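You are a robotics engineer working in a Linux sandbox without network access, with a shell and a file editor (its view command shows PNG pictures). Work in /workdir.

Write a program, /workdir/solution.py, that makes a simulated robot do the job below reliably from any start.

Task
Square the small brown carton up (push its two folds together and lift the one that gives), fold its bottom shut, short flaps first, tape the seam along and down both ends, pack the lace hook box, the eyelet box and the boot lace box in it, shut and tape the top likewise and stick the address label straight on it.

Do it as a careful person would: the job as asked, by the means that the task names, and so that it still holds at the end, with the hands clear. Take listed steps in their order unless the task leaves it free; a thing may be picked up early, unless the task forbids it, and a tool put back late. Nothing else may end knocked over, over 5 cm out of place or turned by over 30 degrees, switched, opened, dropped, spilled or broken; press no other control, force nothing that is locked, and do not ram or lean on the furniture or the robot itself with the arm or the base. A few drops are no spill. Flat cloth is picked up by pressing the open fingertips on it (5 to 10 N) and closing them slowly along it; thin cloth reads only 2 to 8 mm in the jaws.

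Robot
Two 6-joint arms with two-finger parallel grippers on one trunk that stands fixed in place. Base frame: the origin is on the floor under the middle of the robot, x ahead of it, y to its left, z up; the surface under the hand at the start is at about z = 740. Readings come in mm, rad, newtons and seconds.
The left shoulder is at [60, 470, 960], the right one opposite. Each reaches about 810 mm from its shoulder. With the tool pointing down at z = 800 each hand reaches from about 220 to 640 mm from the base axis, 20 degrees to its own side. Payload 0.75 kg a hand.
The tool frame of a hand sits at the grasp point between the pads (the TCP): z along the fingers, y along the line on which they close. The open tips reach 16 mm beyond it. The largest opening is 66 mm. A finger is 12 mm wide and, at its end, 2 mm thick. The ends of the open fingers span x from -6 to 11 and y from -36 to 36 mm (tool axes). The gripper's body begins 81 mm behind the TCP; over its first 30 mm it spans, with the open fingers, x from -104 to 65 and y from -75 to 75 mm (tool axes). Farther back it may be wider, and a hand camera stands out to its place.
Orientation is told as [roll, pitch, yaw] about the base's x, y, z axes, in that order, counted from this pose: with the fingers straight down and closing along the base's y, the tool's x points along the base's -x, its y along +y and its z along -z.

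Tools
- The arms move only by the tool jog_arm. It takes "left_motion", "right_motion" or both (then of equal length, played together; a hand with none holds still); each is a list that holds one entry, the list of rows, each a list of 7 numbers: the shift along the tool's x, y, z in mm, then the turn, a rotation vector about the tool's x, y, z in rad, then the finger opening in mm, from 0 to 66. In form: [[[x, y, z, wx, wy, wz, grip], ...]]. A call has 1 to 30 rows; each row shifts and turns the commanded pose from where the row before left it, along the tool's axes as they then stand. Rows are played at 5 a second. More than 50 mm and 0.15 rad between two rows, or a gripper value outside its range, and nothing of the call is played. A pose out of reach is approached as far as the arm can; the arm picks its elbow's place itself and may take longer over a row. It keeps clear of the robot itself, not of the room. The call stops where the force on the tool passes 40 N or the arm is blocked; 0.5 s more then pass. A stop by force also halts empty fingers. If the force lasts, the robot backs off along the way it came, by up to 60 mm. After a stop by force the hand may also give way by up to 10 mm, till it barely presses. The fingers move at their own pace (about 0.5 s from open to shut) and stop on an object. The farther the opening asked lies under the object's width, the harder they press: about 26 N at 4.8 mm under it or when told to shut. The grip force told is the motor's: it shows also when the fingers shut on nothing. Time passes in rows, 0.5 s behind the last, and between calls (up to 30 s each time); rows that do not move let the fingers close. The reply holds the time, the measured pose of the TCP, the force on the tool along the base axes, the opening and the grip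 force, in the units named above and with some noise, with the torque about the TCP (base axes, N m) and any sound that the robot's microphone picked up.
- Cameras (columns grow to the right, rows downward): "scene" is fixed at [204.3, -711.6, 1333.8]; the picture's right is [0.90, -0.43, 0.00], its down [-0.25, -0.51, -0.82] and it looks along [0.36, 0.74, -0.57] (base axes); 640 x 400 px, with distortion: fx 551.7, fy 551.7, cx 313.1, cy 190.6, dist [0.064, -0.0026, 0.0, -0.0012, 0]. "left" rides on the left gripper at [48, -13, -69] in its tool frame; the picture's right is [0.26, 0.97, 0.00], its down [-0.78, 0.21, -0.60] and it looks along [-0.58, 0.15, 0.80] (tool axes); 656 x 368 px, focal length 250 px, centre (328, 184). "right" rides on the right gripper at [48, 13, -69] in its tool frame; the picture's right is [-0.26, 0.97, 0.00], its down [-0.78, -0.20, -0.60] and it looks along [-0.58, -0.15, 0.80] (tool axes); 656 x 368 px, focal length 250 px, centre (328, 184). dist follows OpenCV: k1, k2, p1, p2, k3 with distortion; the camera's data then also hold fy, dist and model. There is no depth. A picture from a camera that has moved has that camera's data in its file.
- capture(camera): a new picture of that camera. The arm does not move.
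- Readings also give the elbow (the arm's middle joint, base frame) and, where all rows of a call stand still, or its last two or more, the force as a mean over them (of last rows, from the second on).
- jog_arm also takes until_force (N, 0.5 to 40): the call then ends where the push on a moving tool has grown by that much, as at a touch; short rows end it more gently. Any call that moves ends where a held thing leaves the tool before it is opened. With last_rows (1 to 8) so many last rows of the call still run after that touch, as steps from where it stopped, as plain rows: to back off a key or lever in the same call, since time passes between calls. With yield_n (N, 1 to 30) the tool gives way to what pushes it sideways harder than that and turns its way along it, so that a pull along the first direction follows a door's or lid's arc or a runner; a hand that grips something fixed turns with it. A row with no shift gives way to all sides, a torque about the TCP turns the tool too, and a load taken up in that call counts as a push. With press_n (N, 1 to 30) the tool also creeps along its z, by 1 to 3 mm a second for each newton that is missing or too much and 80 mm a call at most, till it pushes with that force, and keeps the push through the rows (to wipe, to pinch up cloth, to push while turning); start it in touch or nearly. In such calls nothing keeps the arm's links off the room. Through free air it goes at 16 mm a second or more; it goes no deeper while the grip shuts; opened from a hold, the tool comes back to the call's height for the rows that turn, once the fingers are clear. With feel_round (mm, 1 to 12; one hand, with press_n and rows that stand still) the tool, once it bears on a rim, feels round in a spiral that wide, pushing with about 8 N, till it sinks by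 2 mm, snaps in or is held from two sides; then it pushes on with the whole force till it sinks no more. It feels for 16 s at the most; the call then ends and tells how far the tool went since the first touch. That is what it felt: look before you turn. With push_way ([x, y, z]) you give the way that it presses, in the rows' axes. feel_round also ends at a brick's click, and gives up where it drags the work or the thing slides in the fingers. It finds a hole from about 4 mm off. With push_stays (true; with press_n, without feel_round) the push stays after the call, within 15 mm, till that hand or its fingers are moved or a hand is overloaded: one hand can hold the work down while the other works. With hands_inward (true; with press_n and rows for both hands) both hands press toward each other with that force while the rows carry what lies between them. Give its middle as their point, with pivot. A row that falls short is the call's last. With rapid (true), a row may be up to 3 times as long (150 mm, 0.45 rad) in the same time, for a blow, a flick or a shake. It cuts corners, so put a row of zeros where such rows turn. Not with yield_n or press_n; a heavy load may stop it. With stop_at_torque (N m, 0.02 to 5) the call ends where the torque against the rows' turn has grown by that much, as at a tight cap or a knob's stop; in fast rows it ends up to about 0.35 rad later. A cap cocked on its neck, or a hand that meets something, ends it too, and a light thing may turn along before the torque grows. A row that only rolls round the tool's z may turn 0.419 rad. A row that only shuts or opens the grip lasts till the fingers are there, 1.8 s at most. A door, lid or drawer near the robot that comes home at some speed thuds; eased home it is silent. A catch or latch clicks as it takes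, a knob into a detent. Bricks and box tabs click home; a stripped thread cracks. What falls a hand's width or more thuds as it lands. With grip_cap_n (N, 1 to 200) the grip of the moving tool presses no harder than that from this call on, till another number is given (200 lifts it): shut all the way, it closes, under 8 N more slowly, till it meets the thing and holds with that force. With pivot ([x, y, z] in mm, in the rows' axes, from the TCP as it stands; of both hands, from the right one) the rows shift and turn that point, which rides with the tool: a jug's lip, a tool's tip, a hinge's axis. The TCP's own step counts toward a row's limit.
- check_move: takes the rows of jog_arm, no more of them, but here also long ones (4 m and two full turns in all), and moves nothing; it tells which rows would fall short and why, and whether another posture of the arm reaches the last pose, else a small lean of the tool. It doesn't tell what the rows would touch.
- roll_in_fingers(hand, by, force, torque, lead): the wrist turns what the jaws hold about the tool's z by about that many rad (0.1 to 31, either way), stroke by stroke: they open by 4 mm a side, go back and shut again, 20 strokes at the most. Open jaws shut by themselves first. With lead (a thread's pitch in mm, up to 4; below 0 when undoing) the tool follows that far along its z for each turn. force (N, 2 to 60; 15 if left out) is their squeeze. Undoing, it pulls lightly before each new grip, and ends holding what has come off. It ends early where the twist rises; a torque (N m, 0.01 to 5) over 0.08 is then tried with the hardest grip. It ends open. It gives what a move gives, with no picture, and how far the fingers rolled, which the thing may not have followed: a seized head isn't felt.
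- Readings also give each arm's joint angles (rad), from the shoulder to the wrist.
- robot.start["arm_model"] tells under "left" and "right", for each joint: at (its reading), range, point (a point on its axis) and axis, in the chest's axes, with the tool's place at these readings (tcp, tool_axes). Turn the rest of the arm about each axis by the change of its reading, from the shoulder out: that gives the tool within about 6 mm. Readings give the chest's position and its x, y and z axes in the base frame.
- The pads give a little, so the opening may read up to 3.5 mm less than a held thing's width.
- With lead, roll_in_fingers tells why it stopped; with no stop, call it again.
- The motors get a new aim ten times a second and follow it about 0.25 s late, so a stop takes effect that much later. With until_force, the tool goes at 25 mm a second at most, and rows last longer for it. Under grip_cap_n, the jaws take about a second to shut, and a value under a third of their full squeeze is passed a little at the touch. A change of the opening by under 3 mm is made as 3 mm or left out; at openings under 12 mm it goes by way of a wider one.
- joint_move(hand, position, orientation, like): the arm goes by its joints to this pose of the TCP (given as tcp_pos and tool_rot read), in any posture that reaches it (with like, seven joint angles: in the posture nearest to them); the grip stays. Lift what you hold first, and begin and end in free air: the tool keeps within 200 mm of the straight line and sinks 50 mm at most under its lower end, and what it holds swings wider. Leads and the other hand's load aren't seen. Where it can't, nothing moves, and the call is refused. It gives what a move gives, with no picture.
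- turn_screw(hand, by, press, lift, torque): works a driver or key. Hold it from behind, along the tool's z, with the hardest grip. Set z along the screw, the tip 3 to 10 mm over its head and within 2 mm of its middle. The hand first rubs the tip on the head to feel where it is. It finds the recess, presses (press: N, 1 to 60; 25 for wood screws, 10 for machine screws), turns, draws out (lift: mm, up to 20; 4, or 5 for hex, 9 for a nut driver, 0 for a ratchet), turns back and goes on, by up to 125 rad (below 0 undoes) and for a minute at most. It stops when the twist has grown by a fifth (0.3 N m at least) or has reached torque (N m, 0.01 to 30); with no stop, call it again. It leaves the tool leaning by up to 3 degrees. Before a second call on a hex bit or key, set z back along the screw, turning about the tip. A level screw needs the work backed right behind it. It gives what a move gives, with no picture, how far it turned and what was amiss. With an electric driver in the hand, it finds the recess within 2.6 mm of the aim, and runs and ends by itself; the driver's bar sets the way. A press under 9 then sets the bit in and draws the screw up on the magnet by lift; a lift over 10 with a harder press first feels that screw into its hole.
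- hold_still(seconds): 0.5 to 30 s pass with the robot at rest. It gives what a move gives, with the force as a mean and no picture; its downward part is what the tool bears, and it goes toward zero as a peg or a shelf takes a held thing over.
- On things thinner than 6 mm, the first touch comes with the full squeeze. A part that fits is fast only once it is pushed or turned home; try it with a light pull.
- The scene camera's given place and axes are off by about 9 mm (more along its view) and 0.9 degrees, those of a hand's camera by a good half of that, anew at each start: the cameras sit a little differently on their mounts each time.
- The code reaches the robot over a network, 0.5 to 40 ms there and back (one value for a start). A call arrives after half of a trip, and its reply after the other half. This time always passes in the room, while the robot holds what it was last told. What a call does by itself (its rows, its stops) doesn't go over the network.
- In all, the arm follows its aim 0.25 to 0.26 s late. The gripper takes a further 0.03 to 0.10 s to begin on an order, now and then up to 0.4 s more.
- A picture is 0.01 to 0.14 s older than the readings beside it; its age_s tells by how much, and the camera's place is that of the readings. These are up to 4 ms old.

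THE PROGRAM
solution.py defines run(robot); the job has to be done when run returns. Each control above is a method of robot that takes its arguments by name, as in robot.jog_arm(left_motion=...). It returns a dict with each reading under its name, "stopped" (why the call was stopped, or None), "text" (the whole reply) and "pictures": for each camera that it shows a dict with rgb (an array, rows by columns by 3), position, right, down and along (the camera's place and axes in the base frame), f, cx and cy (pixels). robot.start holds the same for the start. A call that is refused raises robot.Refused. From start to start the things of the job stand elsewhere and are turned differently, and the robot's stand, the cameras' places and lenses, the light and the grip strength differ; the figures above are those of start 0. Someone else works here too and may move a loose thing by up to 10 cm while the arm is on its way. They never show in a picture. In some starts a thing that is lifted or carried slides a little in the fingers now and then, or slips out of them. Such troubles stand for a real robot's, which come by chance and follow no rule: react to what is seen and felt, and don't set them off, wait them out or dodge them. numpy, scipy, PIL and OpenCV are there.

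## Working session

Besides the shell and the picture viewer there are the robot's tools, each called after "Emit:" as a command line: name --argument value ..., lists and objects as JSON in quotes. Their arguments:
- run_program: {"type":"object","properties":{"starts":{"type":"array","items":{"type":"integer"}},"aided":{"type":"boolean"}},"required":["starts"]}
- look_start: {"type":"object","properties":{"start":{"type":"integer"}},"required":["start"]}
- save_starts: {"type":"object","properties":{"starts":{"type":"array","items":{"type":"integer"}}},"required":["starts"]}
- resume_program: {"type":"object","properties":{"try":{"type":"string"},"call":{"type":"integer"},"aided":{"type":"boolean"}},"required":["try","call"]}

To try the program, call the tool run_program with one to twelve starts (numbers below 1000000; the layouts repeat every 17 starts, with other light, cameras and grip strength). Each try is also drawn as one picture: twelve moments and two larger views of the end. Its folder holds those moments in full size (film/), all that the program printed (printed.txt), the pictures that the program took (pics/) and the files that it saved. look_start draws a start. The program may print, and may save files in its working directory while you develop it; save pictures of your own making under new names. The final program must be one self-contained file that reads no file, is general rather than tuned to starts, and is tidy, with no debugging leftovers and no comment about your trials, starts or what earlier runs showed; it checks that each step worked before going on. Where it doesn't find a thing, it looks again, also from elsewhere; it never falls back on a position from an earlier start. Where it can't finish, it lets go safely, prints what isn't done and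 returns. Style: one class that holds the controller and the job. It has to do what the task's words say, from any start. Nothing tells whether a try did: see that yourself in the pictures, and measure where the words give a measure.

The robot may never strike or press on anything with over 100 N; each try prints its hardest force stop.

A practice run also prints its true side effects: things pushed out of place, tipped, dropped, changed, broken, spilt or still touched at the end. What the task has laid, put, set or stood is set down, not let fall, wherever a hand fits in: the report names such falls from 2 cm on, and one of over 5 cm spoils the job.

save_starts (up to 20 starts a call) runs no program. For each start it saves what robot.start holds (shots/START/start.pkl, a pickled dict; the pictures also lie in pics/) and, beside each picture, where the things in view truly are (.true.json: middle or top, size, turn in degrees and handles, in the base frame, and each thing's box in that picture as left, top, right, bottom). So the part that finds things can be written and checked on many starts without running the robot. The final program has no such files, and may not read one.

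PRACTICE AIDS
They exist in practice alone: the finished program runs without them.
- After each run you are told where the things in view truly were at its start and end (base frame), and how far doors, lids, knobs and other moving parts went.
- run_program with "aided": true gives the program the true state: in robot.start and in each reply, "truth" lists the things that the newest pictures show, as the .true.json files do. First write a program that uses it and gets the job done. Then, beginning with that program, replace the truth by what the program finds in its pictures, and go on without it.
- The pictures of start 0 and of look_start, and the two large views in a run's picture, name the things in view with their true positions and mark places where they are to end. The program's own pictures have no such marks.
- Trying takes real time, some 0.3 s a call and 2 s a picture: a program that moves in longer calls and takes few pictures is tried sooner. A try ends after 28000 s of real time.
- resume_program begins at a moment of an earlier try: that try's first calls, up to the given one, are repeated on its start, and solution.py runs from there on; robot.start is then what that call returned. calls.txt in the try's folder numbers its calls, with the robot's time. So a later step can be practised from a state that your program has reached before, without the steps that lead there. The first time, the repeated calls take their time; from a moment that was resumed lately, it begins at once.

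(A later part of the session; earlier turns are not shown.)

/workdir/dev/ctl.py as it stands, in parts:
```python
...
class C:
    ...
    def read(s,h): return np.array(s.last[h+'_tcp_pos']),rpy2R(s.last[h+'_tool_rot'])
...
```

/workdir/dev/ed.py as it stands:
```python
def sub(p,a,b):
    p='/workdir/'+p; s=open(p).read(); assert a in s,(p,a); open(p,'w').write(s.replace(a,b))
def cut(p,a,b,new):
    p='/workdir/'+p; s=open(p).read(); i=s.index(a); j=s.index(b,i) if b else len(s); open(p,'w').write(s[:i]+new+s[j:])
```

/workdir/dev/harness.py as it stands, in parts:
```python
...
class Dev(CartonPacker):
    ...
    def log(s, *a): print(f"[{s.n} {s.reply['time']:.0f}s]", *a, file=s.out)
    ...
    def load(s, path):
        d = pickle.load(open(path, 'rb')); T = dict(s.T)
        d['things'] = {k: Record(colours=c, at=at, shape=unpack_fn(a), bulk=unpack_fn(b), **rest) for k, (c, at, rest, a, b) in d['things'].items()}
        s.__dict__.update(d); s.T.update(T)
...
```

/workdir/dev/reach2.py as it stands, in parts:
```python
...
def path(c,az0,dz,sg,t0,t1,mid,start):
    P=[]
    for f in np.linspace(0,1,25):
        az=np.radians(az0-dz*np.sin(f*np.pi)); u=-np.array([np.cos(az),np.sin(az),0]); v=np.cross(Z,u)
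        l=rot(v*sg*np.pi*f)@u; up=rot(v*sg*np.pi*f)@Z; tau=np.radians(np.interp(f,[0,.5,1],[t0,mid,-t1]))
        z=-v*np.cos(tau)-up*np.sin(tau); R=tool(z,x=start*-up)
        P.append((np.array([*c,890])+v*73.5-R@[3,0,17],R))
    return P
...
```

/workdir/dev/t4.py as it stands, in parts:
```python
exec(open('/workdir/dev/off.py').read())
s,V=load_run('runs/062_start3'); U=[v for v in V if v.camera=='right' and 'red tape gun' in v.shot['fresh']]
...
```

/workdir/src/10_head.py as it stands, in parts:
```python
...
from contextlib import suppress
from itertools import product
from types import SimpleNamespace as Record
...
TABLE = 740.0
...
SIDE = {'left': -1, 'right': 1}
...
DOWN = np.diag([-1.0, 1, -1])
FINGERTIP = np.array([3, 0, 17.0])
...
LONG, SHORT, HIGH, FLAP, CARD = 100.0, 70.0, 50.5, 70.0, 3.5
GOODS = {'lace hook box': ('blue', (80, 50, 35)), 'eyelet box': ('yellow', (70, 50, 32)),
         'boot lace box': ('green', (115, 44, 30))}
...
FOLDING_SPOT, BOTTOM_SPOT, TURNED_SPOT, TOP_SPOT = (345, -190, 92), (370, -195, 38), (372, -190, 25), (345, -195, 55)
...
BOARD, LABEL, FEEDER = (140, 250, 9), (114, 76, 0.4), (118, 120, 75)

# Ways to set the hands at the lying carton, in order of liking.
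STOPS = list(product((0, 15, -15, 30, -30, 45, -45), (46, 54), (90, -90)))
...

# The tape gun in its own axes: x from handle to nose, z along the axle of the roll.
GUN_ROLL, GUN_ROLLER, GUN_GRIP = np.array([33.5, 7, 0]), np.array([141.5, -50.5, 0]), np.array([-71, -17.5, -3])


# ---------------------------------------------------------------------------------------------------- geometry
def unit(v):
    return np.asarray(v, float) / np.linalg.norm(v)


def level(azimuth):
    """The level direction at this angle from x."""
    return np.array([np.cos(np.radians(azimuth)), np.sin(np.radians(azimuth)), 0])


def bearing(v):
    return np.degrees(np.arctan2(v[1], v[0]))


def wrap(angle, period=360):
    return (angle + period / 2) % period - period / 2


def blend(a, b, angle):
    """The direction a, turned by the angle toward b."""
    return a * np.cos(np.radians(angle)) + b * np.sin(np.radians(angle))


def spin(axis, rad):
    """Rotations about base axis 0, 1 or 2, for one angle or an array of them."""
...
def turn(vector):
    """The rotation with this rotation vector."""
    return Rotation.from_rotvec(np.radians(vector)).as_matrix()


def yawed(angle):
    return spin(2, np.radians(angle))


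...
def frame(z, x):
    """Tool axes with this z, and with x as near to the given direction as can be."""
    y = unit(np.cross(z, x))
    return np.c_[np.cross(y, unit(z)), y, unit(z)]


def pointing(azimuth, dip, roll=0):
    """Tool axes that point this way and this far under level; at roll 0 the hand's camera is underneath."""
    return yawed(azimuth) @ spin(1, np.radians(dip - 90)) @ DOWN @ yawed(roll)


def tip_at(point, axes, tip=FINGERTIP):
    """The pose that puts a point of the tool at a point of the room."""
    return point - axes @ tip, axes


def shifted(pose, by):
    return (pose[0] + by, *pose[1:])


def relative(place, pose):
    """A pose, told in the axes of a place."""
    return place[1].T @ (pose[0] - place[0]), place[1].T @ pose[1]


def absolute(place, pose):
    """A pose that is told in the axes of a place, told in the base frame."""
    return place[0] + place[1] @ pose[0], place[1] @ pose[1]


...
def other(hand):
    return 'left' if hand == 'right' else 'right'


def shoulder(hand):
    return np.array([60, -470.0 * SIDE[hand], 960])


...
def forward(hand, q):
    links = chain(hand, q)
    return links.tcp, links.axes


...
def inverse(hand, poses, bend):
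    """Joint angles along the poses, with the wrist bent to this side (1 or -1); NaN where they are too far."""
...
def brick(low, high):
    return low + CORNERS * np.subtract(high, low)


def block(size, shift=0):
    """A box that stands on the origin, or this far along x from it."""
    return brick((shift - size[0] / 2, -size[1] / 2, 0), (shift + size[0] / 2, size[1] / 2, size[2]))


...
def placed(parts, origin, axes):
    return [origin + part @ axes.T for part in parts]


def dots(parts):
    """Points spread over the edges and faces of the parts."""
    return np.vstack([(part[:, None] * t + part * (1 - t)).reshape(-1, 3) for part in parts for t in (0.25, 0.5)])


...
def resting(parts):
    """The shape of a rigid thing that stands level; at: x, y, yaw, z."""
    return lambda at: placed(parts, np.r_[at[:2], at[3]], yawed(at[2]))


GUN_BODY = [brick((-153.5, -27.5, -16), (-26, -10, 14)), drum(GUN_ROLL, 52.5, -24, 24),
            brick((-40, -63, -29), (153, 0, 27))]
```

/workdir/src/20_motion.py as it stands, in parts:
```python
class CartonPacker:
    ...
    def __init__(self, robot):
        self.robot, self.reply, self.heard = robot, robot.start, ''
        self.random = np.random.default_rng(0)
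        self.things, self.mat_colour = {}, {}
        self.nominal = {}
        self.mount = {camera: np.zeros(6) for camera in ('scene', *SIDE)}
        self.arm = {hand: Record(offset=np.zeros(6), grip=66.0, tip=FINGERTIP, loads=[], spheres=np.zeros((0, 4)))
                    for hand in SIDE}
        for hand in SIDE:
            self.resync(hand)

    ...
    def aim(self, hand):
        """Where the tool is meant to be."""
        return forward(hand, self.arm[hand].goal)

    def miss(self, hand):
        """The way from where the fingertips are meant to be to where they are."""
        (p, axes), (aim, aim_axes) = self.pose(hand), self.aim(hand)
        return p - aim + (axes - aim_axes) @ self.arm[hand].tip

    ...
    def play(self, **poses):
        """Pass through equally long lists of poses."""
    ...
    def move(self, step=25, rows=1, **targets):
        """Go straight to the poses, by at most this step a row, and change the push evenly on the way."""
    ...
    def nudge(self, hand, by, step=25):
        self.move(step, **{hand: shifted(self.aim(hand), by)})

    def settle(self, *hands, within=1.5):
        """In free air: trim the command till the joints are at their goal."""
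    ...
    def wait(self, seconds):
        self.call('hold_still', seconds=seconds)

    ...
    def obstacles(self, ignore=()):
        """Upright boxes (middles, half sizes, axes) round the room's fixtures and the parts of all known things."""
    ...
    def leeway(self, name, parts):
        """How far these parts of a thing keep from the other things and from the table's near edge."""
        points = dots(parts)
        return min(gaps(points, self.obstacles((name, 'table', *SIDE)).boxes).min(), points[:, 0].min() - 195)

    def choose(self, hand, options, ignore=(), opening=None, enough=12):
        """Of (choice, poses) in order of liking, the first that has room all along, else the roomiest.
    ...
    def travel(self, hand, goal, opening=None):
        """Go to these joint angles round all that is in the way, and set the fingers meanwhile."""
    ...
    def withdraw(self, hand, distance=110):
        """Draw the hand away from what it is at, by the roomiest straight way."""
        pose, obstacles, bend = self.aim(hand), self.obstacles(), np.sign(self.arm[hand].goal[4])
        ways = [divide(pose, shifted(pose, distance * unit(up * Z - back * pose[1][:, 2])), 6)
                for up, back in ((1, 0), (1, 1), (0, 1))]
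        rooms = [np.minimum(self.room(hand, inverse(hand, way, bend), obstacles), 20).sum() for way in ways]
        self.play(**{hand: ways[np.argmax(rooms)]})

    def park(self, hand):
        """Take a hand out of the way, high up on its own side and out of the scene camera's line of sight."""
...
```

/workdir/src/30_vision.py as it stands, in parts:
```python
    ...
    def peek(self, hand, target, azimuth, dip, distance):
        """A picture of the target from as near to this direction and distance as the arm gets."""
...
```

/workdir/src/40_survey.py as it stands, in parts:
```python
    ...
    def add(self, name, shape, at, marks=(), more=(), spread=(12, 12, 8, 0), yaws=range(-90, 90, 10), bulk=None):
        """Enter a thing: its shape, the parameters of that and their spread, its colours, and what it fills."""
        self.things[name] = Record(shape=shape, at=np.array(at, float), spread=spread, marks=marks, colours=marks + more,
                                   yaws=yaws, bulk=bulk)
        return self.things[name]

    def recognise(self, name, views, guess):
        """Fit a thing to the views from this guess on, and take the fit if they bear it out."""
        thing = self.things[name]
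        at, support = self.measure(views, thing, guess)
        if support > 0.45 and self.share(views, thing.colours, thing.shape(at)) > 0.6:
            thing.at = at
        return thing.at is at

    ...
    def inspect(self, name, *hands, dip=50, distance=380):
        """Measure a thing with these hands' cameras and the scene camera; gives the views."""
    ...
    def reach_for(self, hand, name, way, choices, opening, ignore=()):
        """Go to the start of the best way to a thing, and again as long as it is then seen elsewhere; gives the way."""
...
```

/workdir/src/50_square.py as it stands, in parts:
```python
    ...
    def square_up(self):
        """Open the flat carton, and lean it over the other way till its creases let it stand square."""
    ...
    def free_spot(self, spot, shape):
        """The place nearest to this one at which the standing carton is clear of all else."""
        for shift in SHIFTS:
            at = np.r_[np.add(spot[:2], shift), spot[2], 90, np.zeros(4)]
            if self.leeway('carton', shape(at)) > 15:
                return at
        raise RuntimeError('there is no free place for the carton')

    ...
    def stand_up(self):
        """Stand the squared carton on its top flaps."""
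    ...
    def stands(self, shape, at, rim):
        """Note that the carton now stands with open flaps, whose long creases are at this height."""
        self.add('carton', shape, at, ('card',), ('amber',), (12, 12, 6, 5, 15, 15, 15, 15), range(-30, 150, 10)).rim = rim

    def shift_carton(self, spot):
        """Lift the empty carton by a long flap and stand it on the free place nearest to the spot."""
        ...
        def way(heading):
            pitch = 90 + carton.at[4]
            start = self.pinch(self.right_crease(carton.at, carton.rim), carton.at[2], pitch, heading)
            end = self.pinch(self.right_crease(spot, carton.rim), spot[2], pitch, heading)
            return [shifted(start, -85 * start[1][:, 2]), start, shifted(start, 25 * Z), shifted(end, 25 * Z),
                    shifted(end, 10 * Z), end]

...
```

```bash
cd /workdir && sed -i 's/pitch = 90 + carton.at\[4\]/pitch = 90 - carton.at[4]/' src/50_square.py && cat > src/60_shut.py <<'EOF'

    # ---------------------------------------------------------------------------------------------------- flaps

    def by_carton(self, along, across, up=0):
        """A point by the standing carton: from the middle of its upper creases toward its far end, left and up."""
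        carton = self.things['carton']
        x, y, yaw, corner = carton.at[:4]
        return np.r_[x, y, carton.rim + up] + along * level(yaw) + across * level(yaw + corner)

    def on_flap(self, flap, angle, radius, axes, aside=0, gap=0):
        """The pose with the fingertips on the outside of a flap (right, far, left, near) that is folded this far."""
        inward = level(self.things['carton'].at[2] + 90 + 90 * flap)
        crease = self.by_carton(*((0, -SHORT), (LONG, 0), (0, SHORT), (-LONG, 0))[flap], -CARD * (flap % 2))
        face = blend(-inward, Z, angle)
        gap += CARD + 5 * abs(axes[:, 0] @ face)
        return tip_at(crease + aside * np.cross(inward, Z) + radius * blend(Z, inward, angle) + gap * face, axes)

    def pushing(self, flap, angle, dips, roll, aside=0, gap=0):
        """The pose of a hand that folds a flap from behind; it dips more steeply as the flap goes down."""
        axes = pointing(self.things['carton'].at[2] + 90 + 90 * flap, np.interp(angle, (0, 90), dips), roll)
        return self.on_flap(flap, angle, np.interp(angle, (0, 90), (52, 47)), axes, aside, gap)

    def face_flaps(self, pushers, opening):
        """Bring each hand behind its flap; gives for each its pose as a function of the flap's angle."""
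        poses = {}
        for hand, (flap, dips, rolls, aside) in pushers.items():
            first = min(self.things['carton'].at[4 + flap], 0)

            def way(roll):
                behind = self.pushing(flap, first, dips, roll, aside, 30)
                return [shifted(behind, 40 * Z), behind] + [self.pushing(flap, a, dips, roll, aside) for a in (0, 50, 100)]

            roll = self.prepare(hand, ((roll, way(roll)) for roll in rolls), ['carton'], opening)
            poses[hand] = partial(self.pushing, flap, dips=dips, roll=roll, aside=aside)
        self.move(**{hand: poses[hand](min(self.things['carton'].at[4 + pushers[hand][0]], 0), gap=12) for hand in poses})
        self.settle(*poses)
        return poses

    def fold_both(self, poses, left, right):
        """Fold two flaps at once, each from one angle to another."""
        count = int(max(np.ptp(left), np.ptp(right)) / 5) + 2
        self.play(left=[poses['left'](a) for a in np.linspace(*left, count)],
                  right=[poses['right'](a) for a in np.linspace(*right, count)])

    def start_short_flaps(self):
        """Fold both short flaps in at once, since one hand alone would only push the empty carton away."""
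        poses = self.face_flaps({'right': (3, (35, 42), (180, 0), 0), 'left': (1, (35, 42), (0, 180), 0)}, 40)
        self.fold_both(poses, (0, 95), (0, 95))
        self.wait(3)
        self.fold_both(poses, (95, 35), (95, 35))
        self.things['carton'].at[[5, 7]] = 50
        for hand in SIDE:
            self.withdraw(hand, 70)
            self.park(hand)
        self.inspect('carton', 'right')
        if min(self.things['carton'].at[[5, 7]]) < 25:
            raise RuntimeError('a short flap still stands')

    def crease_short_flaps(self):
        """Press each short flap deep into the carton and keep it there, so that it springs back only to level."""
        carton = self.things['carton']
        for flap in (1, 3):
            first = min(carton.at[4 + flap] - 15, 40)

            def pose(side, angle, gap=0):
                axes = pointing(carton.at[2] + 90 * side, 83)
                radius, beside = np.interp(angle, (0, 45, 90), (58, 55, 45)), np.interp(angle, (0, 45, 90), (6, 0, -1))
                return self.on_flap(flap, angle, radius, axes, 20 * side * (2 - flap), gap + beside)

            def way(side):
                return [shifted(pose(side, first, 8), 75 * Z), pose(side, first, 8), pose(side, 90), pose(side, 150)]

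            side = self.prepare('right', ((side, way(side)) for side in (1, -1)), ['carton'], 0)
            self.move(right=pose(side, first, 8))
            self.settle('right')
            self.play(right=[pose(side, a) for a in np.arange(first, 150, 4)] + [pose(side, 150)])
            self.wait(30)
            self.play(right=[pose(side, a) for a in range(146, 65, -4)])
            self.nudge('right', 100 * Z)
            carton.at[4 + flap] = 85
            self.inspect('carton', 'right', *(['left'] if flap == 3 else []))
            if carton.at[4 + flap] < 60:
                raise RuntimeError('a short flap does not stay down')

    def holding(self, along, across, up, heading, dip, force=0):
        """The pose of the open left fingertips on the shut long flaps."""
        axes = pointing(self.things['carton'].at[2] - 90 + heading, dip)
        return (*tip_at(self.by_carton(along, across, up), axes, FINGERTIP + 5 * X), -force * Z)

    def shut_long_flaps(self):
        """Fold the long flaps down, and leave the left hand on them with a fingertip on each."""
        carton = self.things['carton']
        poses = self.face_flaps({'right': (0, (45, 55), (180, 0), 10), 'left': (2, (38, 40), (0,), 35)}, 50)
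        self.fold_both(poses, (0, 35), (0, 35))
        if max(np.linalg.norm(self.miss(hand)) for hand in SIDE) > 13:
            self.fold_both(poses, (35, -10), (35, -10))
            raise RuntimeError('a long flap catches on a short one')
        for left, right in (((35, 20), (35, 70)), ((20, 15), (70, 100)), ((15, 98), (100, 100))):
            self.fold_both(poses, left, right)
        self.move(8, left=self.holding(-55, 14, -3, -30, 40))
        self.move(5, left=self.holding(-58, -2, -3, -35, 40))
        carton.at[4:8] = 90
        self.withdraw('right', 100)

    # --------------------------------------------------------------------------------------------------- taping

    def place_of(self, name):
        at = self.things[name].at
        return np.r_[at[:2], at[3]], yawed(at[2])

    def take_up(self, hand, name, grip, weight=0):
        """Note that the hand now holds a thing; grip is the tool's pose in the thing's axes."""
        arm = self.arm[hand]
        arm.held, arm.grasp = (name, self.things.pop(name)), grip
        thing = arm.held[1]
        points = (np.unique(dots((thing.bulk or thing.shape)(np.zeros(4))).round(-1), axis=0) - grip[0]) @ grip[1]
        points = points[np.linalg.norm(points, axis=1) > 30]
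        arm.spheres = np.c_[points, np.full(len(points), 3)][::len(points) // 150 + 1]
        arm.loads = [((GUN_ROLL - grip[0]) @ grip[1], weight * Z)]

    def put_down(self, hand):
        """Note that the hand holds its thing no longer; gives the thing."""
        arm = self.arm[hand]
        (name, thing), arm.held = arm.held, None
        arm.spheres, arm.loads, arm.tip = np.zeros((0, 4)), [], FINGERTIP
        self.things[name] = thing
        return thing

    def gun_way(self, dip):
        """How the right hand takes the lying gun: so that the handle's end comes to bear under the gripper's body."""
        place = self.place_of('tape gun')
        return [absolute(place, (GUN_GRIP + off, pointing(0, dip))) for off in ([-30, 0, 75], [-18, 0, 10], 0, 90 * Z)]

    def fetch_gun(self):
        _, near, grasp, above = self.reach_for('right', 'tape gun', self.gun_way, [(35,)], 54)
        self.move(right=near)
        self.settle('right')
        self.move(10, right=grasp)
        self.settle('right')
        if not 16 < self.fingers('right', 0) < 28:
            raise RuntimeError("the fingers missed the gun's handle")
        self.take_up('right', 'tape gun', (GUN_GRIP, pointing(0, 35 - GUN_DROOP)), GUN_WEIGHT)
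        self.move(12, right=above)

    def gauge_gun(self):
        """See how the gun sits in the fingers."""
        arm, pose = self.arm['right'], self.pose('right')
        gun = arm.held[1]

        def grasp(at):
            return GUN_GRIP + at[:3], turn(at[3:]) @ pointing(0, 35 - GUN_DROOP)

        def shape(at):
            return placed(GUN_BODY[:2], *absolute(pose, relative(grasp(at), (np.zeros(3), np.eye(3)))))

        seen = Record(colours=gun.colours, shape=shape, spread=(4, 0.5, 3, 1, 4, 1.5))
        at, support = self.measure([self.snap(camera) for camera in self.mount], seen, np.zeros(6))
        if support < 0.4 or abs(at[4]) > 15:
            raise RuntimeError('the gun does not sit right in the fingers')
        arm.grasp = grasp(at)
        arm.tip = (GUN_ROLLER - arm.grasp[0]) @ arm.grasp[1]

    def rolling(self, along, up, pitch, push=0, press=0):
        """The pose that has the gun's roller at this place on the seam's line, with the gun's nose down by pitch."""
        yaw = self.things['carton'].at[2]
        axes = yawed(yaw) @ spin(1, np.radians(pitch)) @ np.c_[X, Z, -Y]
        origin = self.by_carton(along, 0, CARD + up) - axes @ GUN_ROLLER
        return (*absolute((origin, axes), self.arm['right'].grasp), push * level(yaw) - press * Z)

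    def run_tape(self):
        """Roll the tape up the far wall, along the seam and down the near wall, and cut it there."""
        def roll(*stations, step=6):
            for station in stations:
                self.move(step, 3, right=self.rolling(*station))

        wall = LONG + CARD + 12
        way = [self.rolling(*station)[:2] for station in ((150, 45, 76), (130, -48, 80), (112, 18, 74), (62, 12, 62),
                                                           (-122, 12, 42), (-wall, -54, 50))]
        self.prepare('right', [(None, way)], ['carton', 'left'])
        self.gauge_gun()
        self.move(12, right=self.rolling(135, -48, 80), left=self.holding(-58, -2, -1, -35, 40, 15))
        self.settle('right')
        self.heard = ''
        roll((wall, -48, 80, -12), step=4)
        self.wait(2)
        roll((wall, 0, 78, -12), (112, 18, 74), (95, 16, 70), (92, 12, 68, 0, 20), (62, 12, 62, 0, 20))
        if 'rip' not in self.heard:
            raise RuntimeError('the tape did not stick')
        for station in ((-68, -2, 14, -35, 40), (-68, 68, 19, -35, 40), (-40, 70, 25, 0, 40), (0, 55, 20, 0, 35)):
            self.move(12, left=self.holding(*station))
        self.move(6, left=self.holding(0, 55, 0, 0, 35, 10))
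        roll((-20, 12, 55, 0, 20), (-92, 12, 46, 0, 20), step=8)
        roll((-95, 12, 46), (-122, 12, 42), (-122, -8, 42), (-wall, -12, 42, 10), (-wall, -50, 42, 10))
        for pitch in (50, 58, 66):
            if 'snap' not in self.heard:
                roll((-wall, -54, pitch, 8), step=5)
        cut = 'snap' in self.heard
        roll((-150, -54, 52), (-150, 45, 52), step=12)
        self.move(6, left=self.holding(0, 55, 12, 0, 35))
        self.withdraw('left')
        if not cut:
            raise RuntimeError('the tape was not cut')

    def return_gun(self):
        """Lay the gun down where it was taken from."""
        arm = self.arm['right']
        at = arm.held[1].at
        rest = absolute((np.r_[at[:2], at[3]], yawed(at[2])), arm.grasp)
        self.prepare('right', [(None, [shifted(rest, 90 * Z), shifted(rest, 15 * Z)])], ['table'])
        self.move(right=shifted(rest, 15 * Z))
        self.settle('right')
        self.move(4, right=rest)
        self.put_down('right')
        self.fingers('right', 54)
        self.move(10, right=shifted(rest, yawed(at[2]) @ [-18, 0, 10]))
        self.move(right=shifted(rest, yawed(at[2]) @ [-30, 0, 85]))

    def shut_and_tape(self):
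        carton = self.things['carton']
        if min(carton.at[[5, 7]]) < 75:
            self.crease_short_flaps()
        self.inspect('tape gun', 'right', dip=70, distance=330)
        self.shut_long_flaps()
        self.fetch_gun()
        self.run_tape()
        self.return_gun()
        self.park('left')
        self.inspect('carton', 'right', 'left', dip=35)
        if min(carton.at[[4, 6]]) < 75:
            raise RuntimeError('the tape does not keep the flaps shut')

    # ---------------------------------------------------------------------------------------------- turning over

    def clamping(self, hand, spot, part, lift, gap=0, force=0):
        """The pose of a hand on its long wall, when this part of the carton's half turn to the spot is done."""
        at = self.things['carton'].at
        yaw = at[2] + (spot[2] - at[2]) * part - 12 * np.sin(np.pi * part)
        inward = level(yaw + 90 * SIDE[hand])
        turned = turn(180 * part * level(yaw - 90))
        low = (brick((-LONG - CARD, 0, -FLAP - 36), (LONG + CARD, 0, 68.5)) @ (turned @ yawed(yaw)).T)[:, 2].min()
        middle = np.r_[at[:2] + (spot[:2] - at[:2]) * part, TABLE - low + lift]
        if hand == 'left':
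            axes = pointing(yaw - 90, 10)
        else:
            axes = frame(blend(inward, -turned[:, 2], 10 - 20 * part), turned[:, 2])
        return (*tip_at(middle - inward * (SHORT + CARD + gap + 5 * abs(axes[:, 0] @ inward)), axes), force * inward)

    def turn_over(self):
        """Clamp the carton between both hands and turn it end over end; the shut left fingers are its pivot."""
        spot = self.free_spot(TURNED_SPOT, upright_carton)

        def both(*where):
            return {hand: self.clamping(hand, spot, *where) for hand in SIDE}

        for hand, opening in (('right', 56), ('left', 0)):
            beside = self.clamping(hand, spot, 0, 0, 25)[:2]
            way = [shifted(beside, 60 * Z), beside] + [self.clamping(hand, spot, t, 22)[:2] for t in np.linspace(0, 1, 9)]
            self.prepare(hand, [(None, way + [self.clamping(hand, spot, 1, 0, 30)[:2]])], ['carton'], opening)
        self.move(**both(0, 0, 25))
        self.settle(*SIDE)
        self.move(8, **both(0, 0, 1))
        self.move(8, 4, **both(0, 0, 0, 18))
        self.move(5, **both(0, 22, 0, 18))
        self.play(**{hand: [self.clamping(hand, spot, t, 22, 0, 18) for t in np.linspace(0, 1, 46)] for hand in SIDE})
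        self.move(4, **both(1, -1, 0, 18))
        self.move(4, 3, **both(1, -1))
        self.move(10, **both(1, 0, 30))
        self.stands(upright_carton, spot, TABLE + CARD + 2 * HIGH - 1)
        for hand in SIDE:
            self.nudge(hand, 130 * Z)
        self.inspect('carton', 'right', 'left')
EOF
cat > src/70_pack.py <<'EOF'

    # -------------------------------------------------------------------------------------------------- packing

    def grasp_of(self, name, heading, dip, beyond, depth):
        """The tool's pose in a box's own axes, for a grasp across its width and this far beyond its middle."""
        return level(heading) * beyond + Z * (GOODS[name][1][2] - depth), pointing(heading, dip)

    def picking_way(self, name, *grasp):
        pose = absolute(self.place_of(name), self.grasp_of(name, *grasp))
        return [shifted(pose, 85 * Z), shifted(pose, 25 * Z), pose]

    def pick(self, hand, name, grasps):
        """Lift one of the goods with the best of these grasps."""
        _, over, grasp = self.reach_for(hand, name, partial(self.picking_way, name), grasps, 66)
        self.move(**{hand: over})
        self.settle(hand)
        self.move(8, **{hand: grasp})
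        self.settle(hand)
        if not -6 < self.fingers(hand, 0) - GOODS[name][1][1] < 3:
            raise RuntimeError(f'the fingers missed the {name}')
        self.take_up(hand, name, relative(self.place_of(name), grasp))
        self.nudge(hand, 70 * Z, 15)

    def packing_grasps(self, name):
        return [(heading, *STOWAGE[name].grasp, -4) for heading in (0, 180)]

    def within_reach(self, name, enough):
        options = ((None, self.picking_way(name, *grasp)) for grasp in self.packing_grasps(name))
        return self.choose('right', options, (name, *SIDE), 66, enough).room >= enough

    def pass_on(self, name):
        """With the left hand, put one of the goods down where the right hand can take it."""
        thing, grasps = self.things[name], [(heading, dip, 0, 2) for dip in (70, 55) for heading in (0, 180)]
        here, spots = thing.at, product(range(260, 540, 20), range(-60, 120, 20), (0, -30, 30))
        for x, y, yaw in sorted(spots, key=lambda spot: abs(spot[1] + 20) + abs(spot[2]) / 2 + abs(spot[0] - 300) / 8):
            thing.at = np.array([x, y, yaw, TABLE], float)
            if self.leeway(name, thing.shape(thing.at)) > 22 and self.within_reach(name, 12):
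                fit = [grasp for grasp in grasps
                       if self.choose('left', [(None, self.picking_way(name, *grasp))], (name, *SIDE), 66).room > 10]
                if fit:
                    break
        else:
            thing.at = here
            raise RuntimeError(f'there is no place to pass the {name} on')
        there, thing.at = self.place_of(name), here
        self.pick('left', name, fit)
        rest = absolute(there, self.arm['left'].grasp)
        self.prepare('left', [(None, [shifted(rest, 70 * Z), shifted(rest, 20 * Z)])])
        self.move(left=shifted(rest, 10 * Z))
        self.settle('left')
        self.move(4, left=shifted(rest, -Z))
        self.put_down('left').at = np.array([x, y, yaw, TABLE], float)
        self.fingers('left', 66)
        self.nudge('left', 90 * Z)
        self.park('left')

    def pack(self, name):
        """Set one of the goods in the carton; it leans outward on the way, so that the hand clears the flaps."""
        carton, stow, (_, width, height) = self.things['carton'], STOWAGE[name], GOODS[name][1]
        self.inspect('carton', 'right', dip=65)
        if not self.within_reach(name, 6):
            self.pass_on(name)
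        self.pick('right', name, self.packing_grasps(name))
        grasp = self.arm['right'].grasp
        ahead = bearing(grasp[1][:, 2])

        def pose(side, share, z, lean=0):
            axes = turn(lean * level(carton.at[2] + 90)) @ yawed(carton.at[2] + 90 * side - ahead)
            middle = np.r_[self.by_carton(stow.along * share, stow.across * side * (share + 1) / 2)[:2], z + height / 2]
            return absolute((middle - axes[:, 2] * height / 2, axes), grasp)

        def way(side):
            floor = carton.rim - stow.depth
            return [pose(side, 0.3, carton.rim + FLAP + 25), pose(side, 0.3, carton.rim + 25),
                    pose(side, 1, max(floor + 14, carton.rim - 35), stow.lean), pose(side, 1, floor + 3, stow.lean)]

        over, mouth, inside, rest = way(self.prepare('right', ((side, way(side)) for side in (1, -1)), ['carton', 'table']))
        self.settle('right')
        self.move(15, right=mouth)
        self.move(10, right=inside)
        self.settle('right')
        self.move(5, right=rest)
        thing = self.put_down('right')
        thing.at = np.r_[self.by_carton(stow.along, stow.across)[:2], carton.at[2] + 90, carton.rim - stow.depth]
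        self.fingers('right', width + 10)
        for station in (inside, mouth, over):
            self.move(12, right=station)
        if not self.recognise(name, [self.peek('right', self.by_carton(0, 0, -60), carton.at[2], 85, 300)], thing.at):
            raise RuntimeError(f'the {name} is not in the carton')
        del self.things[name]

    # ------------------------------------------------------------------------------------------------ labelling

    @staticmethod
    def label_grasp(heading, dip, roll):
        """The tool's pose in the label's axes: aslant on the end that overhangs the feeder, jaws above each other."""
        return tip_at(np.array([11 - LABEL[0] / 2, -22 * np.sign(heading), 0]), pointing(heading, dip, roll))

    def label_way(self, *grasp):
        place, pose = self.place_of('label'), self.label_grasp(*grasp)
        back = -40 * level(grasp[0])
        return [absolute(place, shifted(pose, off)) for off in (back + 60 * Z, back, 0, [-15, 0, 15], [-50, 0, 60])]

    def on_top(self, end, pose, along=0, up=0):
        """A pose that is told in the axes of a label in the middle of the carton's top, pointing to this end."""
        axes = yawed(self.things['carton'].at[2] + end)
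        return absolute((self.by_carton(0, 0, CARD + up) + axes @ [along, -6, 0], axes), pose)

    def dabbing(self, end, along, across, up, heading, dip):
        return self.on_top(end, tip_at(np.array([along, across, up]), pointing(heading, dip), FINGERTIP + 5 * X))

    def stick_label(self):
        """Draw the label off its feeder, lay it on the top, and have the other hand press it before letting go."""
        plans = []
        for hand, end in (('left', 180), ('right', 0)):
            for grasp in LABEL_GRASPS:
                laying = [self.on_top(end, self.label_grasp(*grasp), *at) for at in ((16, 110), (0, 9))]
                room = min(self.choose(hand, [(None, self.label_way(*grasp))], ('label', *SIDE), 30).room,
                           self.choose(hand, [(None, laying)], ('carton', *SIDE), 10).room)
                plans.append((min(room, 12), -len(plans), hand, end, grasp))
        _, _, hand, end, grasp = max(plans)
        helper, held = other(hand), self.label_grasp(*grasp)
        _, before, at, loose, clear = self.reach_for(hand, 'label', self.label_way, [grasp], 30)
        self.move(**{hand: before})
        self.settle(hand)
        self.move(8, **{hand: at})
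        self.settle(hand)
        self.fingers(hand, 0)
        self.move(5, **{hand: loose})
        self.move(8, **{hand: clear})
        self.nudge(hand, 90 * Z, 15)
        self.arm[hand].spheres = np.c_[(dots([brick((-50, -38, -80), (57, 38, 0))]) - held[0]) @ held[1], np.full(128, 3)]
        self.prepare(hand, [(None, [self.on_top(end, held, 16, 115)])])
        self.arm[hand].spheres = np.zeros((0, 4))
        self.settle(hand)
        for along, up in ((16, 75), (16, 60), (8, 40), (2, 20), (0, 9)):
            self.move(5, **{hand: self.on_top(end, held, along, up)})
        options = (((-90, dip), [self.dabbing(end, 12, 10, up, -90, dip) for up in (60, 0)]) for dip in (60, 50, 40, 32))
        stance = self.prepare(helper, options, ['carton'], 56)
        self.dab(helper, end, 12, 16, stance)
        self.fingers(hand, 10)
        self.nudge(hand, -42 * unit(self.aim(hand)[1][:, 2] * [1, 1, 0]), 3)
        self.withdraw(hand)
        self.park(hand)
        for along, across in product((-20, 0, 20), (-16, 6, 28)):
            self.move(6, **{helper: self.dabbing(end, along, across, 14, *stance)})
            self.dab(helper, end, along, across, stance)
        self.nudge(helper, 15 * Z, 5)
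        self.withdraw(helper)

    def dab(self, hand, end, along, across, stance):
        self.move(8, **{hand: self.dabbing(end, along, across, 3, *stance)})
        self.move(4, 3, **{hand: (*self.dabbing(end, along, across, 0, *stance), -14 * Z)})
EOF
python3 - <<'EOF'
import sys; sys.path.insert(0,'/workdir/dev')
from ed import *
sub('src/10_head.py','from itertools import product','from functools import partial\nfrom itertools import product')
sub('src/10_head.py','''# Ways to set the hands''','''# Where the goods go in the carton (see by_carton), their lean on the way in, and the grasp's dip and offset.
STOWAGE = {'lace hook box': Record(along=-32, across=17, depth=94.5, lean=10, grasp=(66, 20)),
           'eyelet box': Record(along=33, across=19, depth=94.5, lean=-10, grasp=(66, 18)),
           'boot lace box': Record(along=0, across=0, depth=60.5, lean=0, grasp=(76, 22))}
LABEL_GRASPS = list(product((40, 30, 48), (20, 28), (90, -90)))

# Ways to set the hands''')
sub('src/10_head.py','''np.array([-71, -17.5, -3])
''','''np.array([-71, -17.5, -3])
GUN_WEIGHT, GUN_DROOP = 4.9, 5.3
''')
sub('src/20_motion.py','''loads=[], spheres=np.zeros((0, 4)))
                    for hand in SIDE}''','''held=None, loads=[],
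                                 spheres=np.zeros((0, 4))) for hand in SIDE}''')
EOF
cat > dev/mock.py <<'EOF'
# kinematic stand-in for the robot: follows rows exactly, pictures are not real
import pickle,sys,os,numpy as np,glob
os.makedirs('/workdir/tmp/mock',exist_ok=True); os.chdir('/workdir/tmp/mock')
src=''.join(open(f).read() for f in sorted(glob.glob('/workdir/src/[1-8]*.py'))+['/workdir/dev/harness.py']); open('/workdir/tmp/src.py','w').write(src)
exec(compile(src,'/workdir/tmp/src.py','exec'),globals())
sys.path.insert(0,'/workdir/dev'); from lay import L
GUN={0:(494,-461,18),1:(461,-486,11),2:(503,-582,-22),3:(447,-604,14),4:(402,-541,23),5:(470,-490,0),6:(474,-525,-26),7:(470,-480,0),8:(476,-513,5),9:(497,-546,-19),10:(470,-530,0),11:(470,-500,0),12:(498,-529,0),13:(453,-481,3),14:(441,-512,3),15:(470,-547,-18),16:(452,-581,-11)}
FEED={5:(530,170,-90),7:(540,200,-90),16:(540,200,-90)}
class Robot:
    class Refused(Exception): pass
    def __init__(r,i): r.start=pickle.load(open(f'/workdir/shots/{i}/start.pkl','rb')); r.t=0
class Mock(Dev):
    def __init__(s,i):
        super().__init__(Robot(i)); T=L[i]; s.out=open(f'log{i}.txt','w',buffering=1); s.nominal['scene']=(s.robot.start['pictures']['scene']['position'],None); s.rooms=[]
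        c=T['small brown carton']; s.add('carton',lying_carton,(*c['centre'][:2],c['yaw'],2),('card',))
        for n,(col,size) in GOODS.items(): s.add(n,resting([block(size)]),(*T[n]['centre'][:2],wrap(T[n]['yaw']+90,180),749),(col,))
        b=T['goods board']['centre'][:2] if 'goods board' in T else T['eyelet box']['centre'][:2]
        s.add('board',resting([block(BOARD)]),(*b,s.things['eyelet box'].at[2],TABLE),('card',))
        f=(*T['label feeder']['centre'][:2],T['label feeder']['yaw']) if 'label feeder' in T else FEED[i]; y=f[2]+90
        s.add('label',resting([block(LABEL)]),(*(np.r_[f[:2],0]-25*level(y))[:2],y,815),('white',),bulk=resting([block(LABEL), block(FEEDER, 25) - Z * FEEDER[2]]))
        s.add('tape gun',resting(GUN_BODY[:2]),(*GUN[i],769),('red',),bulk=resting(GUN_BODY))
        for h in SIDE: s.park(h)
    def call(s,control,**k):
        s.n+=1; r=dict(s.reply); r['time']+=0.5+0.2*max([len(v[0]) for a,v in k.items() if a.endswith('motion')]+[0])+k.get('seconds',0)
        for h,a in s.arm.items():
            p,R=forward(h,a.goal); r[h+'_tcp_pos']=p; r[h+'_tool_rot']=Rotation.from_matrix(R@DOWN).as_euler('xyz'); r[h+'_joint angles']=np.insert(a.goal,2,0); r[h+'_width']=a.grip
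        s.heard='rip snap'; s.reply=r; return r
    def snap(s,c): return None
    def measure(s,views,thing,guess): return np.array(guess,float),1
    def share(s,*a): return 1
    def fingers(s,h,o):
        super().fingers(h,o); f=sys._getframe(1)
        return o or {'carry_by_flap':3,'fetch_gun':21,'pick':GOODS.get(f.f_locals.get('name'),(0,(0,0)))[1][1]}.get(f.f_code.co_name,0)
    def prepare(s,hand,options,ignore=(),opening=None,enough=12):
        f=sys._getframe(1); f=f.f_back if f.f_code.co_name=='reach_for' else f
        b=s.choose(hand,options,ignore,opening,enough)
        if b.room<10: s.rooms.append(f'{f.f_code.co_name}:{hand[0]}{b.room:.0f}')
        if b.room==-np.inf: raise RuntimeError('unreachable '+f.f_code.co_name+hand)
        s.travel(hand,b.start,opening); return b.choice
EOF
cat > dev/t6.py <<'EOF'
exec(open('/workdir/dev/mock.py').read())
for i in map(int,sys.argv[1:]) if sys.argv[1:] else range(17):
    s=Mock(i); t=time.time(); c=s.things['carton']; a0=c.at.copy()
    try:
        s.square_up(); s.rooms.append(f'drag{(c.at-a0)[:2].round()}')
        s.stand_up(); s.start_short_flaps(); s.shift_carton(BOTTOM_SPOT); s.rooms.append(f"B{(s.things['carton'].at[:2]-BOTTOM_SPOT[:2]).round()}"); s.shut_and_tape(); s.turn_over(); s.shift_carton(TOP_SPOT)
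        for n in GOODS: s.pack(n)
        s.shut_and_tape(); s.stick_label(); r='ok'
    except Exception as e:
        r=str(e)+' @'+'>'.join(f.name for f in traceback.extract_tb(e.__traceback__)[1:4]) if isinstance(e,RuntimeError) else traceback.format_exc()[-700:]
    print(i,r,*s.rooms,f"{s.reply['time']:.0f}s cpu{time.time()-t:.0f}",flush=True)
EOF
timeout 500 python3 dev/t6.py 5
```

```text
5 the left arm cannot reach its place @shut_and_tape>shut_long_flaps>move drag[-0. -1.] B[0. 0.] 321s cpu1
```

```bash
cd /workdir && cat >> dev/mock.py <<'EOF'
    def play(s,**poses):
        try: super().play(**poses)
        except RuntimeError:
            for h,w in poses.items():
                P=inverse(h,w,np.sign(s.arm[h].goal[4])); s.log(h,np.degrees(s.arm[h].goal),'\n',np.degrees(P).round()[::max(1,len(P)//6)],np.degrees(P[-1]),w[-1][0],np.linalg.norm(w[-1][0]-200*w[-1][1][:,2]-shoulder(h)))
            raise
EOF
python3 dev/t6.py 5; cat tmp/mock/log5.txt | cut -c1-200 | tail -22
```

```text
5 the left arm cannot reach its place @shut_and_tape>shut_long_flaps>move drag[-0. -1.] B[0. 0.] 321s cpu1
[4 7s]   choose left (0, 46, 90) room 6 [  43.   40.   82. -125.  -40.    2.] 0.0s
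[4 7s]   choose right (90,) room 23 [ -3.  10. 123.  33.  52. -22.] 0.0s
[4 7s]   choose right (0, 22, 0.3) room 19 [ 87.  12. 123. -74.  75.  43.] 0.0s
[4 7s]   choose left (0, 54, -90) room 16 [45. 41. 75. 38. 45. 19.] 0.0s
[5 11s]   choose right (90,) room 23 [ -3.  10. 123.  33.  52. -22.] 0.0s
[28 81s]   choose right (0, 22, 0.3, array([ 345., -190.,   92.,   90.,    0.,    0.,    0.,    0.])) room 19 [ 87.  12. 123. -74.  75.  43.] 0.0s
[40 112s]   choose right 180 room 83 [ -7.  -5. 123.  55.  81.  62.] 0.0s
[41 116s]   choose left 0 room 88 [ 52.  20.  89.  55.  36. -72.] 0.0s
[52 150s]   choose right (0,) room 76 [ 39.  20.  68.   0.  92. -53.] 0.0s
[63 178s]   choose right 1 room 55 [ 41.  29.  49.   7. 101. -86.] 0.0s
[71 234s]   choose right 1 room 75 [ 42.  -5.  97.   7.  87. -86.] 0.0s
[83 300s]   choose right 180 room 40 [  9.  27.  72.  39. 103.  62.] 0.0s
[84 303s]   choose left 0 room 55 [ 76.  27.  75. -36.  34.  46.] 0.0s
[91 321s] left [ 66.   54.9  40.8  20.5  37.2 -27. ] 
 [[ 66.  57.  37.  21.  40. -28.]
 [ 65.  59.  32.  22.  42. -29.]
 [ 65.  63.  25.  22.  46. -30.]
 [ 65.  nan  nan  nan  nan  nan]] [64.6  nan  nan  nan  nan  nan] [ 325.1 -224.4  925.1] 606.6241371566431
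```

```bash
cd /workdir && cat > dev/t7.py <<'EOF'
exec(open('/workdir/dev/mock.py').read())
s=Mock(5); s.things={}
def rooms(x,y,az,shape,rim,flip):
    s.stands(shape,np.r_[x,y,az,90,0,0,0,0],rim); c=lambda h,w,o=50: s.choose(h,[(None,[p[:2] for p in w])],('carton',*SIDE),o,99).room
    s.arm['right'].grasp=(GUN_GRIP,pointing(0,35-GUN_DROOP))
    r=dict(L=c('left',[s.pushing(2,a,(38,40),0,35) for a in (0,50,98)]+[s.holding(-58,-2,-3,-35,DIP),s.holding(-68,-2,14,-35,DIP),s.holding(0,55,0,0,35)]),
      T=c('right',[s.rolling(*k) for k in ((150,45,76),(130,-48,80),(112,18,74),(62,12,62),(-92,12,46),(-122,12,42),(-115,-50,42),(-115,-54,58),(-140,-54,52))],22))
    if flip:
        for h in SIDE: r['F'+h[0]]=c(h,[s.clamping(h,np.array([x,y,25.]),0,0,25)]+[s.clamping(h,np.array([x,y,25.]),t,22) for t in np.linspace(0,1,9)]+[s.clamping(h,np.array([x,y,25.]),1,0,30)],0 if h=='left' else 56)
    k=min(r,key=r.get); return '%4.0f%-2s'%(max(r[k],-99),k)
for DIP in (40,33):
  print('DIP',DIP)
  for shape,rim,flip,azs in ((upturned_carton,911,1,(25,30,35,40,45)),(upright_carton,843.5,0,(35,40,45,50,55,60,65))):
    print('az',azs)
    for y in (-165,-180,-195,-210): print(y,' | '.join(f'{x}:'+''.join(rooms(x,y,az,shape,rim,flip) for az in azs) for x in (335,355,375,395)))
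EOF
python3 dev/t7.py
```

```text
DIP 40
az (25, 30, 35, 40, 45)
-165 335: -99T  -99T  -99T  -99T  -99T  | 355: -99T  -99T  -99T  -99T  -99T  | 375: -99T  -99T  -99T  -99T  -99T  | 395: -99T  -99T  -99T  -99T  -99T 
-180 335: -99T  -99T  -99T  -99T  -99T  | 355: -99T  -99T  -99T  -99T  -99T  | 375: -99T  -99T  -99T  -99T  -99T  | 395: -99L  -99L  -99L  -99L  -99L 
-195 335: -99T  -99T  -99T  -99T  -99T  | 355: -99L  -99L  -99T  -99L  -99L  | 375: -99L  -99L  -99L  -99L  -99L  | 395: -99L  -99L  -99L  -99L  -99L 
-210 335: -99L  -99L  -99L  -99L  -99L  | 355: -99L  -99L  -99L  -99L  -99L  | 375: -99L  -99L  -99L  -99L  -99L  | 395: -99L  -99L  -99L  -99L  -99L 
az (35, 40, 45, 50, 55, 60, 65)
-165 335: -63T  -56T  -40T  -19T  -11T  -99T  -99T  | 355: -59T  -48T  -99T  -99T  -99T  -99T  -99T  | 375: -99T  -99T  -99T  -99T  -99T  -99T  -99L  | 395: -99T  -99T  -99T  -99T  -99T  -99T  -99L 
-180 335: -63T  -54T  -36T  -14T    5T   -4T  -99L  | 355: -59T  -45T  -25T  -99T  -99T  -99T  -99L  | 375: -51T  -99T  -99T  -99T  -99T  -99L  -99L  | 395: -99T  -99T  -99T  -99L  -99L  -99L  -99L 
-195 335: -99T  -52T  -36T  -11T   -1L  -99L  -99L  | 355: -57T  -42T  -20T   -5L  -99L  -99L  -99L  | 375: -99L  -99L  -99L  -99L  -99L  -99L  -99L  | 395: -99L  -99L  -99L  -99L  -99L  -99L  -99L 
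-210 335: -99T  -99L  -99L  -99L  -99L  -99L  -99L  | 355: -99L  -99L  -99L  -99L  -99L  -99L  -99L  | 375: -99L  -99L  -99L  -99L  -99L  -99L  -99L  | 395: -99L  -99L  -99L  -99L  -99L  -99L  -99L 
DIP 33
az (25, 30, 35, 40, 45)
-165 335: -99T  -99T  -99T  -99T  -99T  | 355: -99T  -99T  -99T  -99T  -99T  | 375: -99T  -99T  -99T  -99T  -99T  | 395: -99T  -99T  -99T  -99T  -99T 
-180 335: -99T  -99T  -99T  -99T  -99T  | 355: -99T  -99T  -99T  -99T  -99T  | 375: -99T  -99T  -99T  -99T  -99T  | 395: -99T  -99T  -99T  -99T  -99T 
-195 335: -99T  -99T  -99T  -99T  -99T  | 355: -99T  -99T  -99T  -99T  -99T  | 375: -99T  -99T  -99T  -99T  -99T  | 395: -99L  -99L  -99T  -99T  -99T 
-210 335: -99T  -99T  -99T  -99T  -99T  | 355: -99T  -99T  -99T  -99T  -99T  | 375: -99L  -99L  -99L  -99L  -99L  | 395: -99L  -99L  -99L  -99L  -99L 
az (35, 40, 45, 50, 55, 60, 65)
-165 335: -63T  -56T  -40T  -19T  -11T  -99T  -99T  | 355: -59T  -48T  -99T  -99T  -99T  -99T  -99T  | 375: -99T  -99T  -99T  -99T  -99T  -99T  -99L  | 395: -99T  -99T  -99T  -99T  -99T  -99T  -99L 
-180 335: -63T  -54T  -36T  -14T    5T   -4T  -99L  | 355: -59T  -45T  -25T  -99T  -99T  -99T  -99L  | 375: -51T  -99T  -99T  -99T  -99T  -99L  -99L  | 395: -99T  -99T  -99T  -99T  -99T  -99L  -99L 
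-195 335: -99T  -52T  -36T  -11T    7T  -99L  -99L  | 355: -57T  -42T  -20T    1T   -8T  -99L  -99L  | 375: -50T  -31T  -99T  -99T  -99L  -99L  -99L  | 395: -99T  -99T  -99T  -99T  -99L  -99L  -99L 
-210 335: -99T  -57T  -35T   -9T  -99L  -99L  -99L  | 355: -54T  -38T  -16T   -4L  -99L  -99L  -99L  | 375: -99L  -99L  -99L  -99L  -99L  -99L  -99L  | 395: -99L  -99L  -99L  -99L  -99L  -99L  -99L 
```

```bash
cd /workdir && cat > dev/t8.py <<'EOF'
exec(open('/workdir/dev/mock.py').read())
s=Mock(5); s.things={}
for x,y,az,shape,rim in ((355,-190,35,upturned_carton,911),(340,-190,55,upright_carton,843.5),(350,-190,40,upright_carton,843.5)):
    s.stands(shape,np.r_[x,y,az,90,0,0,0,0],rim); s.arm['right'].grasp=(GUN_GRIP,pointing(0,35-GUN_DROOP)); ob=s.obstacles(('carton',*SIDE))
    for k in ((150,45,76),(130,-48,80),(115,0,78),(112,18,74),(62,12,62),(-20,12,55),(-92,12,46),(-122,12,42),(-115,-50,42),(-115,-54,58),(-150,-54,52),(-150,45,52)):
        p=s.rolling(*k); w=p[0]-200*p[1][:,2]; q=inverse('right',[p],1); print(k,p[0].round(),w.round(),round(np.linalg.norm(w-shoulder('right'))),np.degrees(q[0]).round(),s.room('right',q,ob,22).round())
EOF
python3 dev/t8.py
```

```text
(150, 45, 76) [ 460. -113. 1174.] [ 483. -218. 1342.] 623 [31. nan nan nan nan nan] [-1000.]
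(130, -48, 80) [ 456. -116. 1082.] [ 488. -214. 1253.] 578 [31. 31. 46. 30. 95. 88.] [43.]
(115, 0, 78) [ 438. -128. 1129.] [ 465. -230. 1299.] 580 [31. 26. 45. 31. 98. 90.] [40.]
(112, 18, 74) [ 423. -139. 1146.] [ 441. -247. 1313.] 565 [30. 19. 54. 31. 93. 87.] [70.]
(62, 12, 62) [ 346. -192. 1130.] [ 336. -320. 1283.] 451 [28. -9. 95. 34. 72. 71.] [87.]
(-20, 12, 55) [ 259. -253. 1119.] [ 234. -392. 1262.] 357 [ 24. -32. 119.  38.  69.  63.] [90.]
(-92, 12, 46) [ 176. -311. 1102.] [ 134. -462. 1227.] 278 [  6. -57. 137.  47.  80.  49.] [85.]
(-122, 12, 42) [ 142. -335. 1093.] [  93. -491. 1209.] 252 [-32. -67. 142.  57. 110.  28.] [53.]
(-115, -50, 42) [ 148. -331. 1031.] [  99. -487. 1147.] 192 [-23. -68. 154.  55.  97.  24.] [3.]
(-115, -54, 58) [ 190. -302. 1058.] [ 171. -436. 1206.] 272 [ 17. -48. 138.  40.  74.  57.] [78.]
(-150, -54, 52) [ 145. -334. 1048.] [ 114. -476. 1185.] 232 [ -7. -64. 146.  47.  91.  42.] [30.]
(-150, 45, 52) [ 145. -334. 1147.] [ 114. -476. 1284.] 329 [ -7. -58. 126.  48. 101.  53.] [70.]
(150, 45, 76) [ 412.  -81. 1106.] [ 470. -173. 1275.] 596 [ 36.  37.  32.  34. 106.  78.] [8.]
(130, -48, 80) [ 410.  -85. 1014.] [ 473. -167. 1185.] 560 [36. 33. 56. 31. 92. 69.] [69.]
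(115, 0, 78) [ 397. -104. 1062.] [ 457. -190. 1232.] 557 [35. 26. 58. 32. 95. 70.] [72.]
(112, 18, 74) [ 386. -119. 1078.] [ 440. -215. 1245.] 540 [34. 20. 65. 33. 91. 66.] [75.]
(62, 12, 62) [ 333. -195. 1062.] [ 367. -319. 1216.] 427 [ 26.  -3. 102.  40.  76.  45.] [87.]
(-20, 12, 55) [ 272. -282. 1052.] [ 296. -421. 1194.] 336 [ 12. -21. 124.  46.  79.  27.] [87.]
(-92, 12, 46) [ 214. -365. 1035.] [ 226. -521. 1160.] 264 [-17. -33. 140.  47.  96.   1.] [65.]
(-122, 12, 42) [ 190. -399. 1026.] [ 197. -562. 1142.] 246 [-34. -34. 144.  43. 105. -14.] [39.]
(-115, -50, 42) [ 194. -394.  964.] [ 201. -556. 1080.] 204 [-32. -26. 152.  42.  92. -24.] [12.]
(-115, -54, 58) [ 223. -352.  991.] [ 251. -484. 1138.] 262 [ -4. -27. 140.  41.  84.  11.] [65.]
(-150, -54, 52) [ 191. -397.  981.] [ 211. -541. 1118.] 230 [-25. -31. 147.  38.  93.  -9.] [28.]
(-150, 45, 52) [ 191. -397. 1080.] [ 211. -541. 1217.] 306 [-25. -37. 131.  41. 111.   6.] [49.]
(150, 45, 76) [ 448. -104. 1106.] [ 480. -207. 1275.] 587 [32. 32. 40. 32. 97. 85.] [26.]
(130, -48, 80) [ 444. -107. 1014.] [ 485. -202. 1185.] 550 [32. 30. 61. 31. 85. 78.] [59.]
(115, 0, 78) [ 427. -121. 1062.] [ 463. -221. 1232.] 546 [32. 24. 63. 31. 87. 79.] [76.]
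(112, 18, 74) [ 413. -133. 1078.] [ 440. -240. 1245.] 528 [31. 17. 70. 32. 83. 76.] [79.]
(62, 12, 62) [ 341. -193. 1062.] [ 343. -322. 1216.] 409 [ 28.  -7. 106.  39.  65.  58.] [92.]
(-20, 12, 55) [ 260. -262. 1052.] [ 247. -401. 1194.] 308 [ 20. -29. 130.  45.  65.  46.] [94.]
(-92, 12, 46) [ 183. -326. 1035.] [ 154. -480. 1160.] 221 [ -6. -53. 149.  52.  83.  26.] [32.]
(-122, 12, 42) [ 151. -353. 1026.] [ 115. -512. 1142.] 195 [-37. -60. 154.  51. 108.   6.] [-7.]
(-115, -50, 42) [ 156. -349.  964.] [ 121. -508. 1080.] 140 [-32. -55. 165.  50.  93.  -3.] [-45.]
(-115, -54, 58) [ 195. -316.  991.] [ 188. -451. 1138.] 220 [  8. -42. 149.  45.  71.  35.] [35.]
(-150, -54, 52) [ 153. -351.  981.] [ 135. -496. 1118.] 176 [-19. -56. 157.  45.  91.  16.] [-24.]
(-150, 45, 52) [ 153. -351. 1080.] [ 135. -496. 1217.] 269 [-19. -57. 139.  47. 104.  30.] [57.]
```

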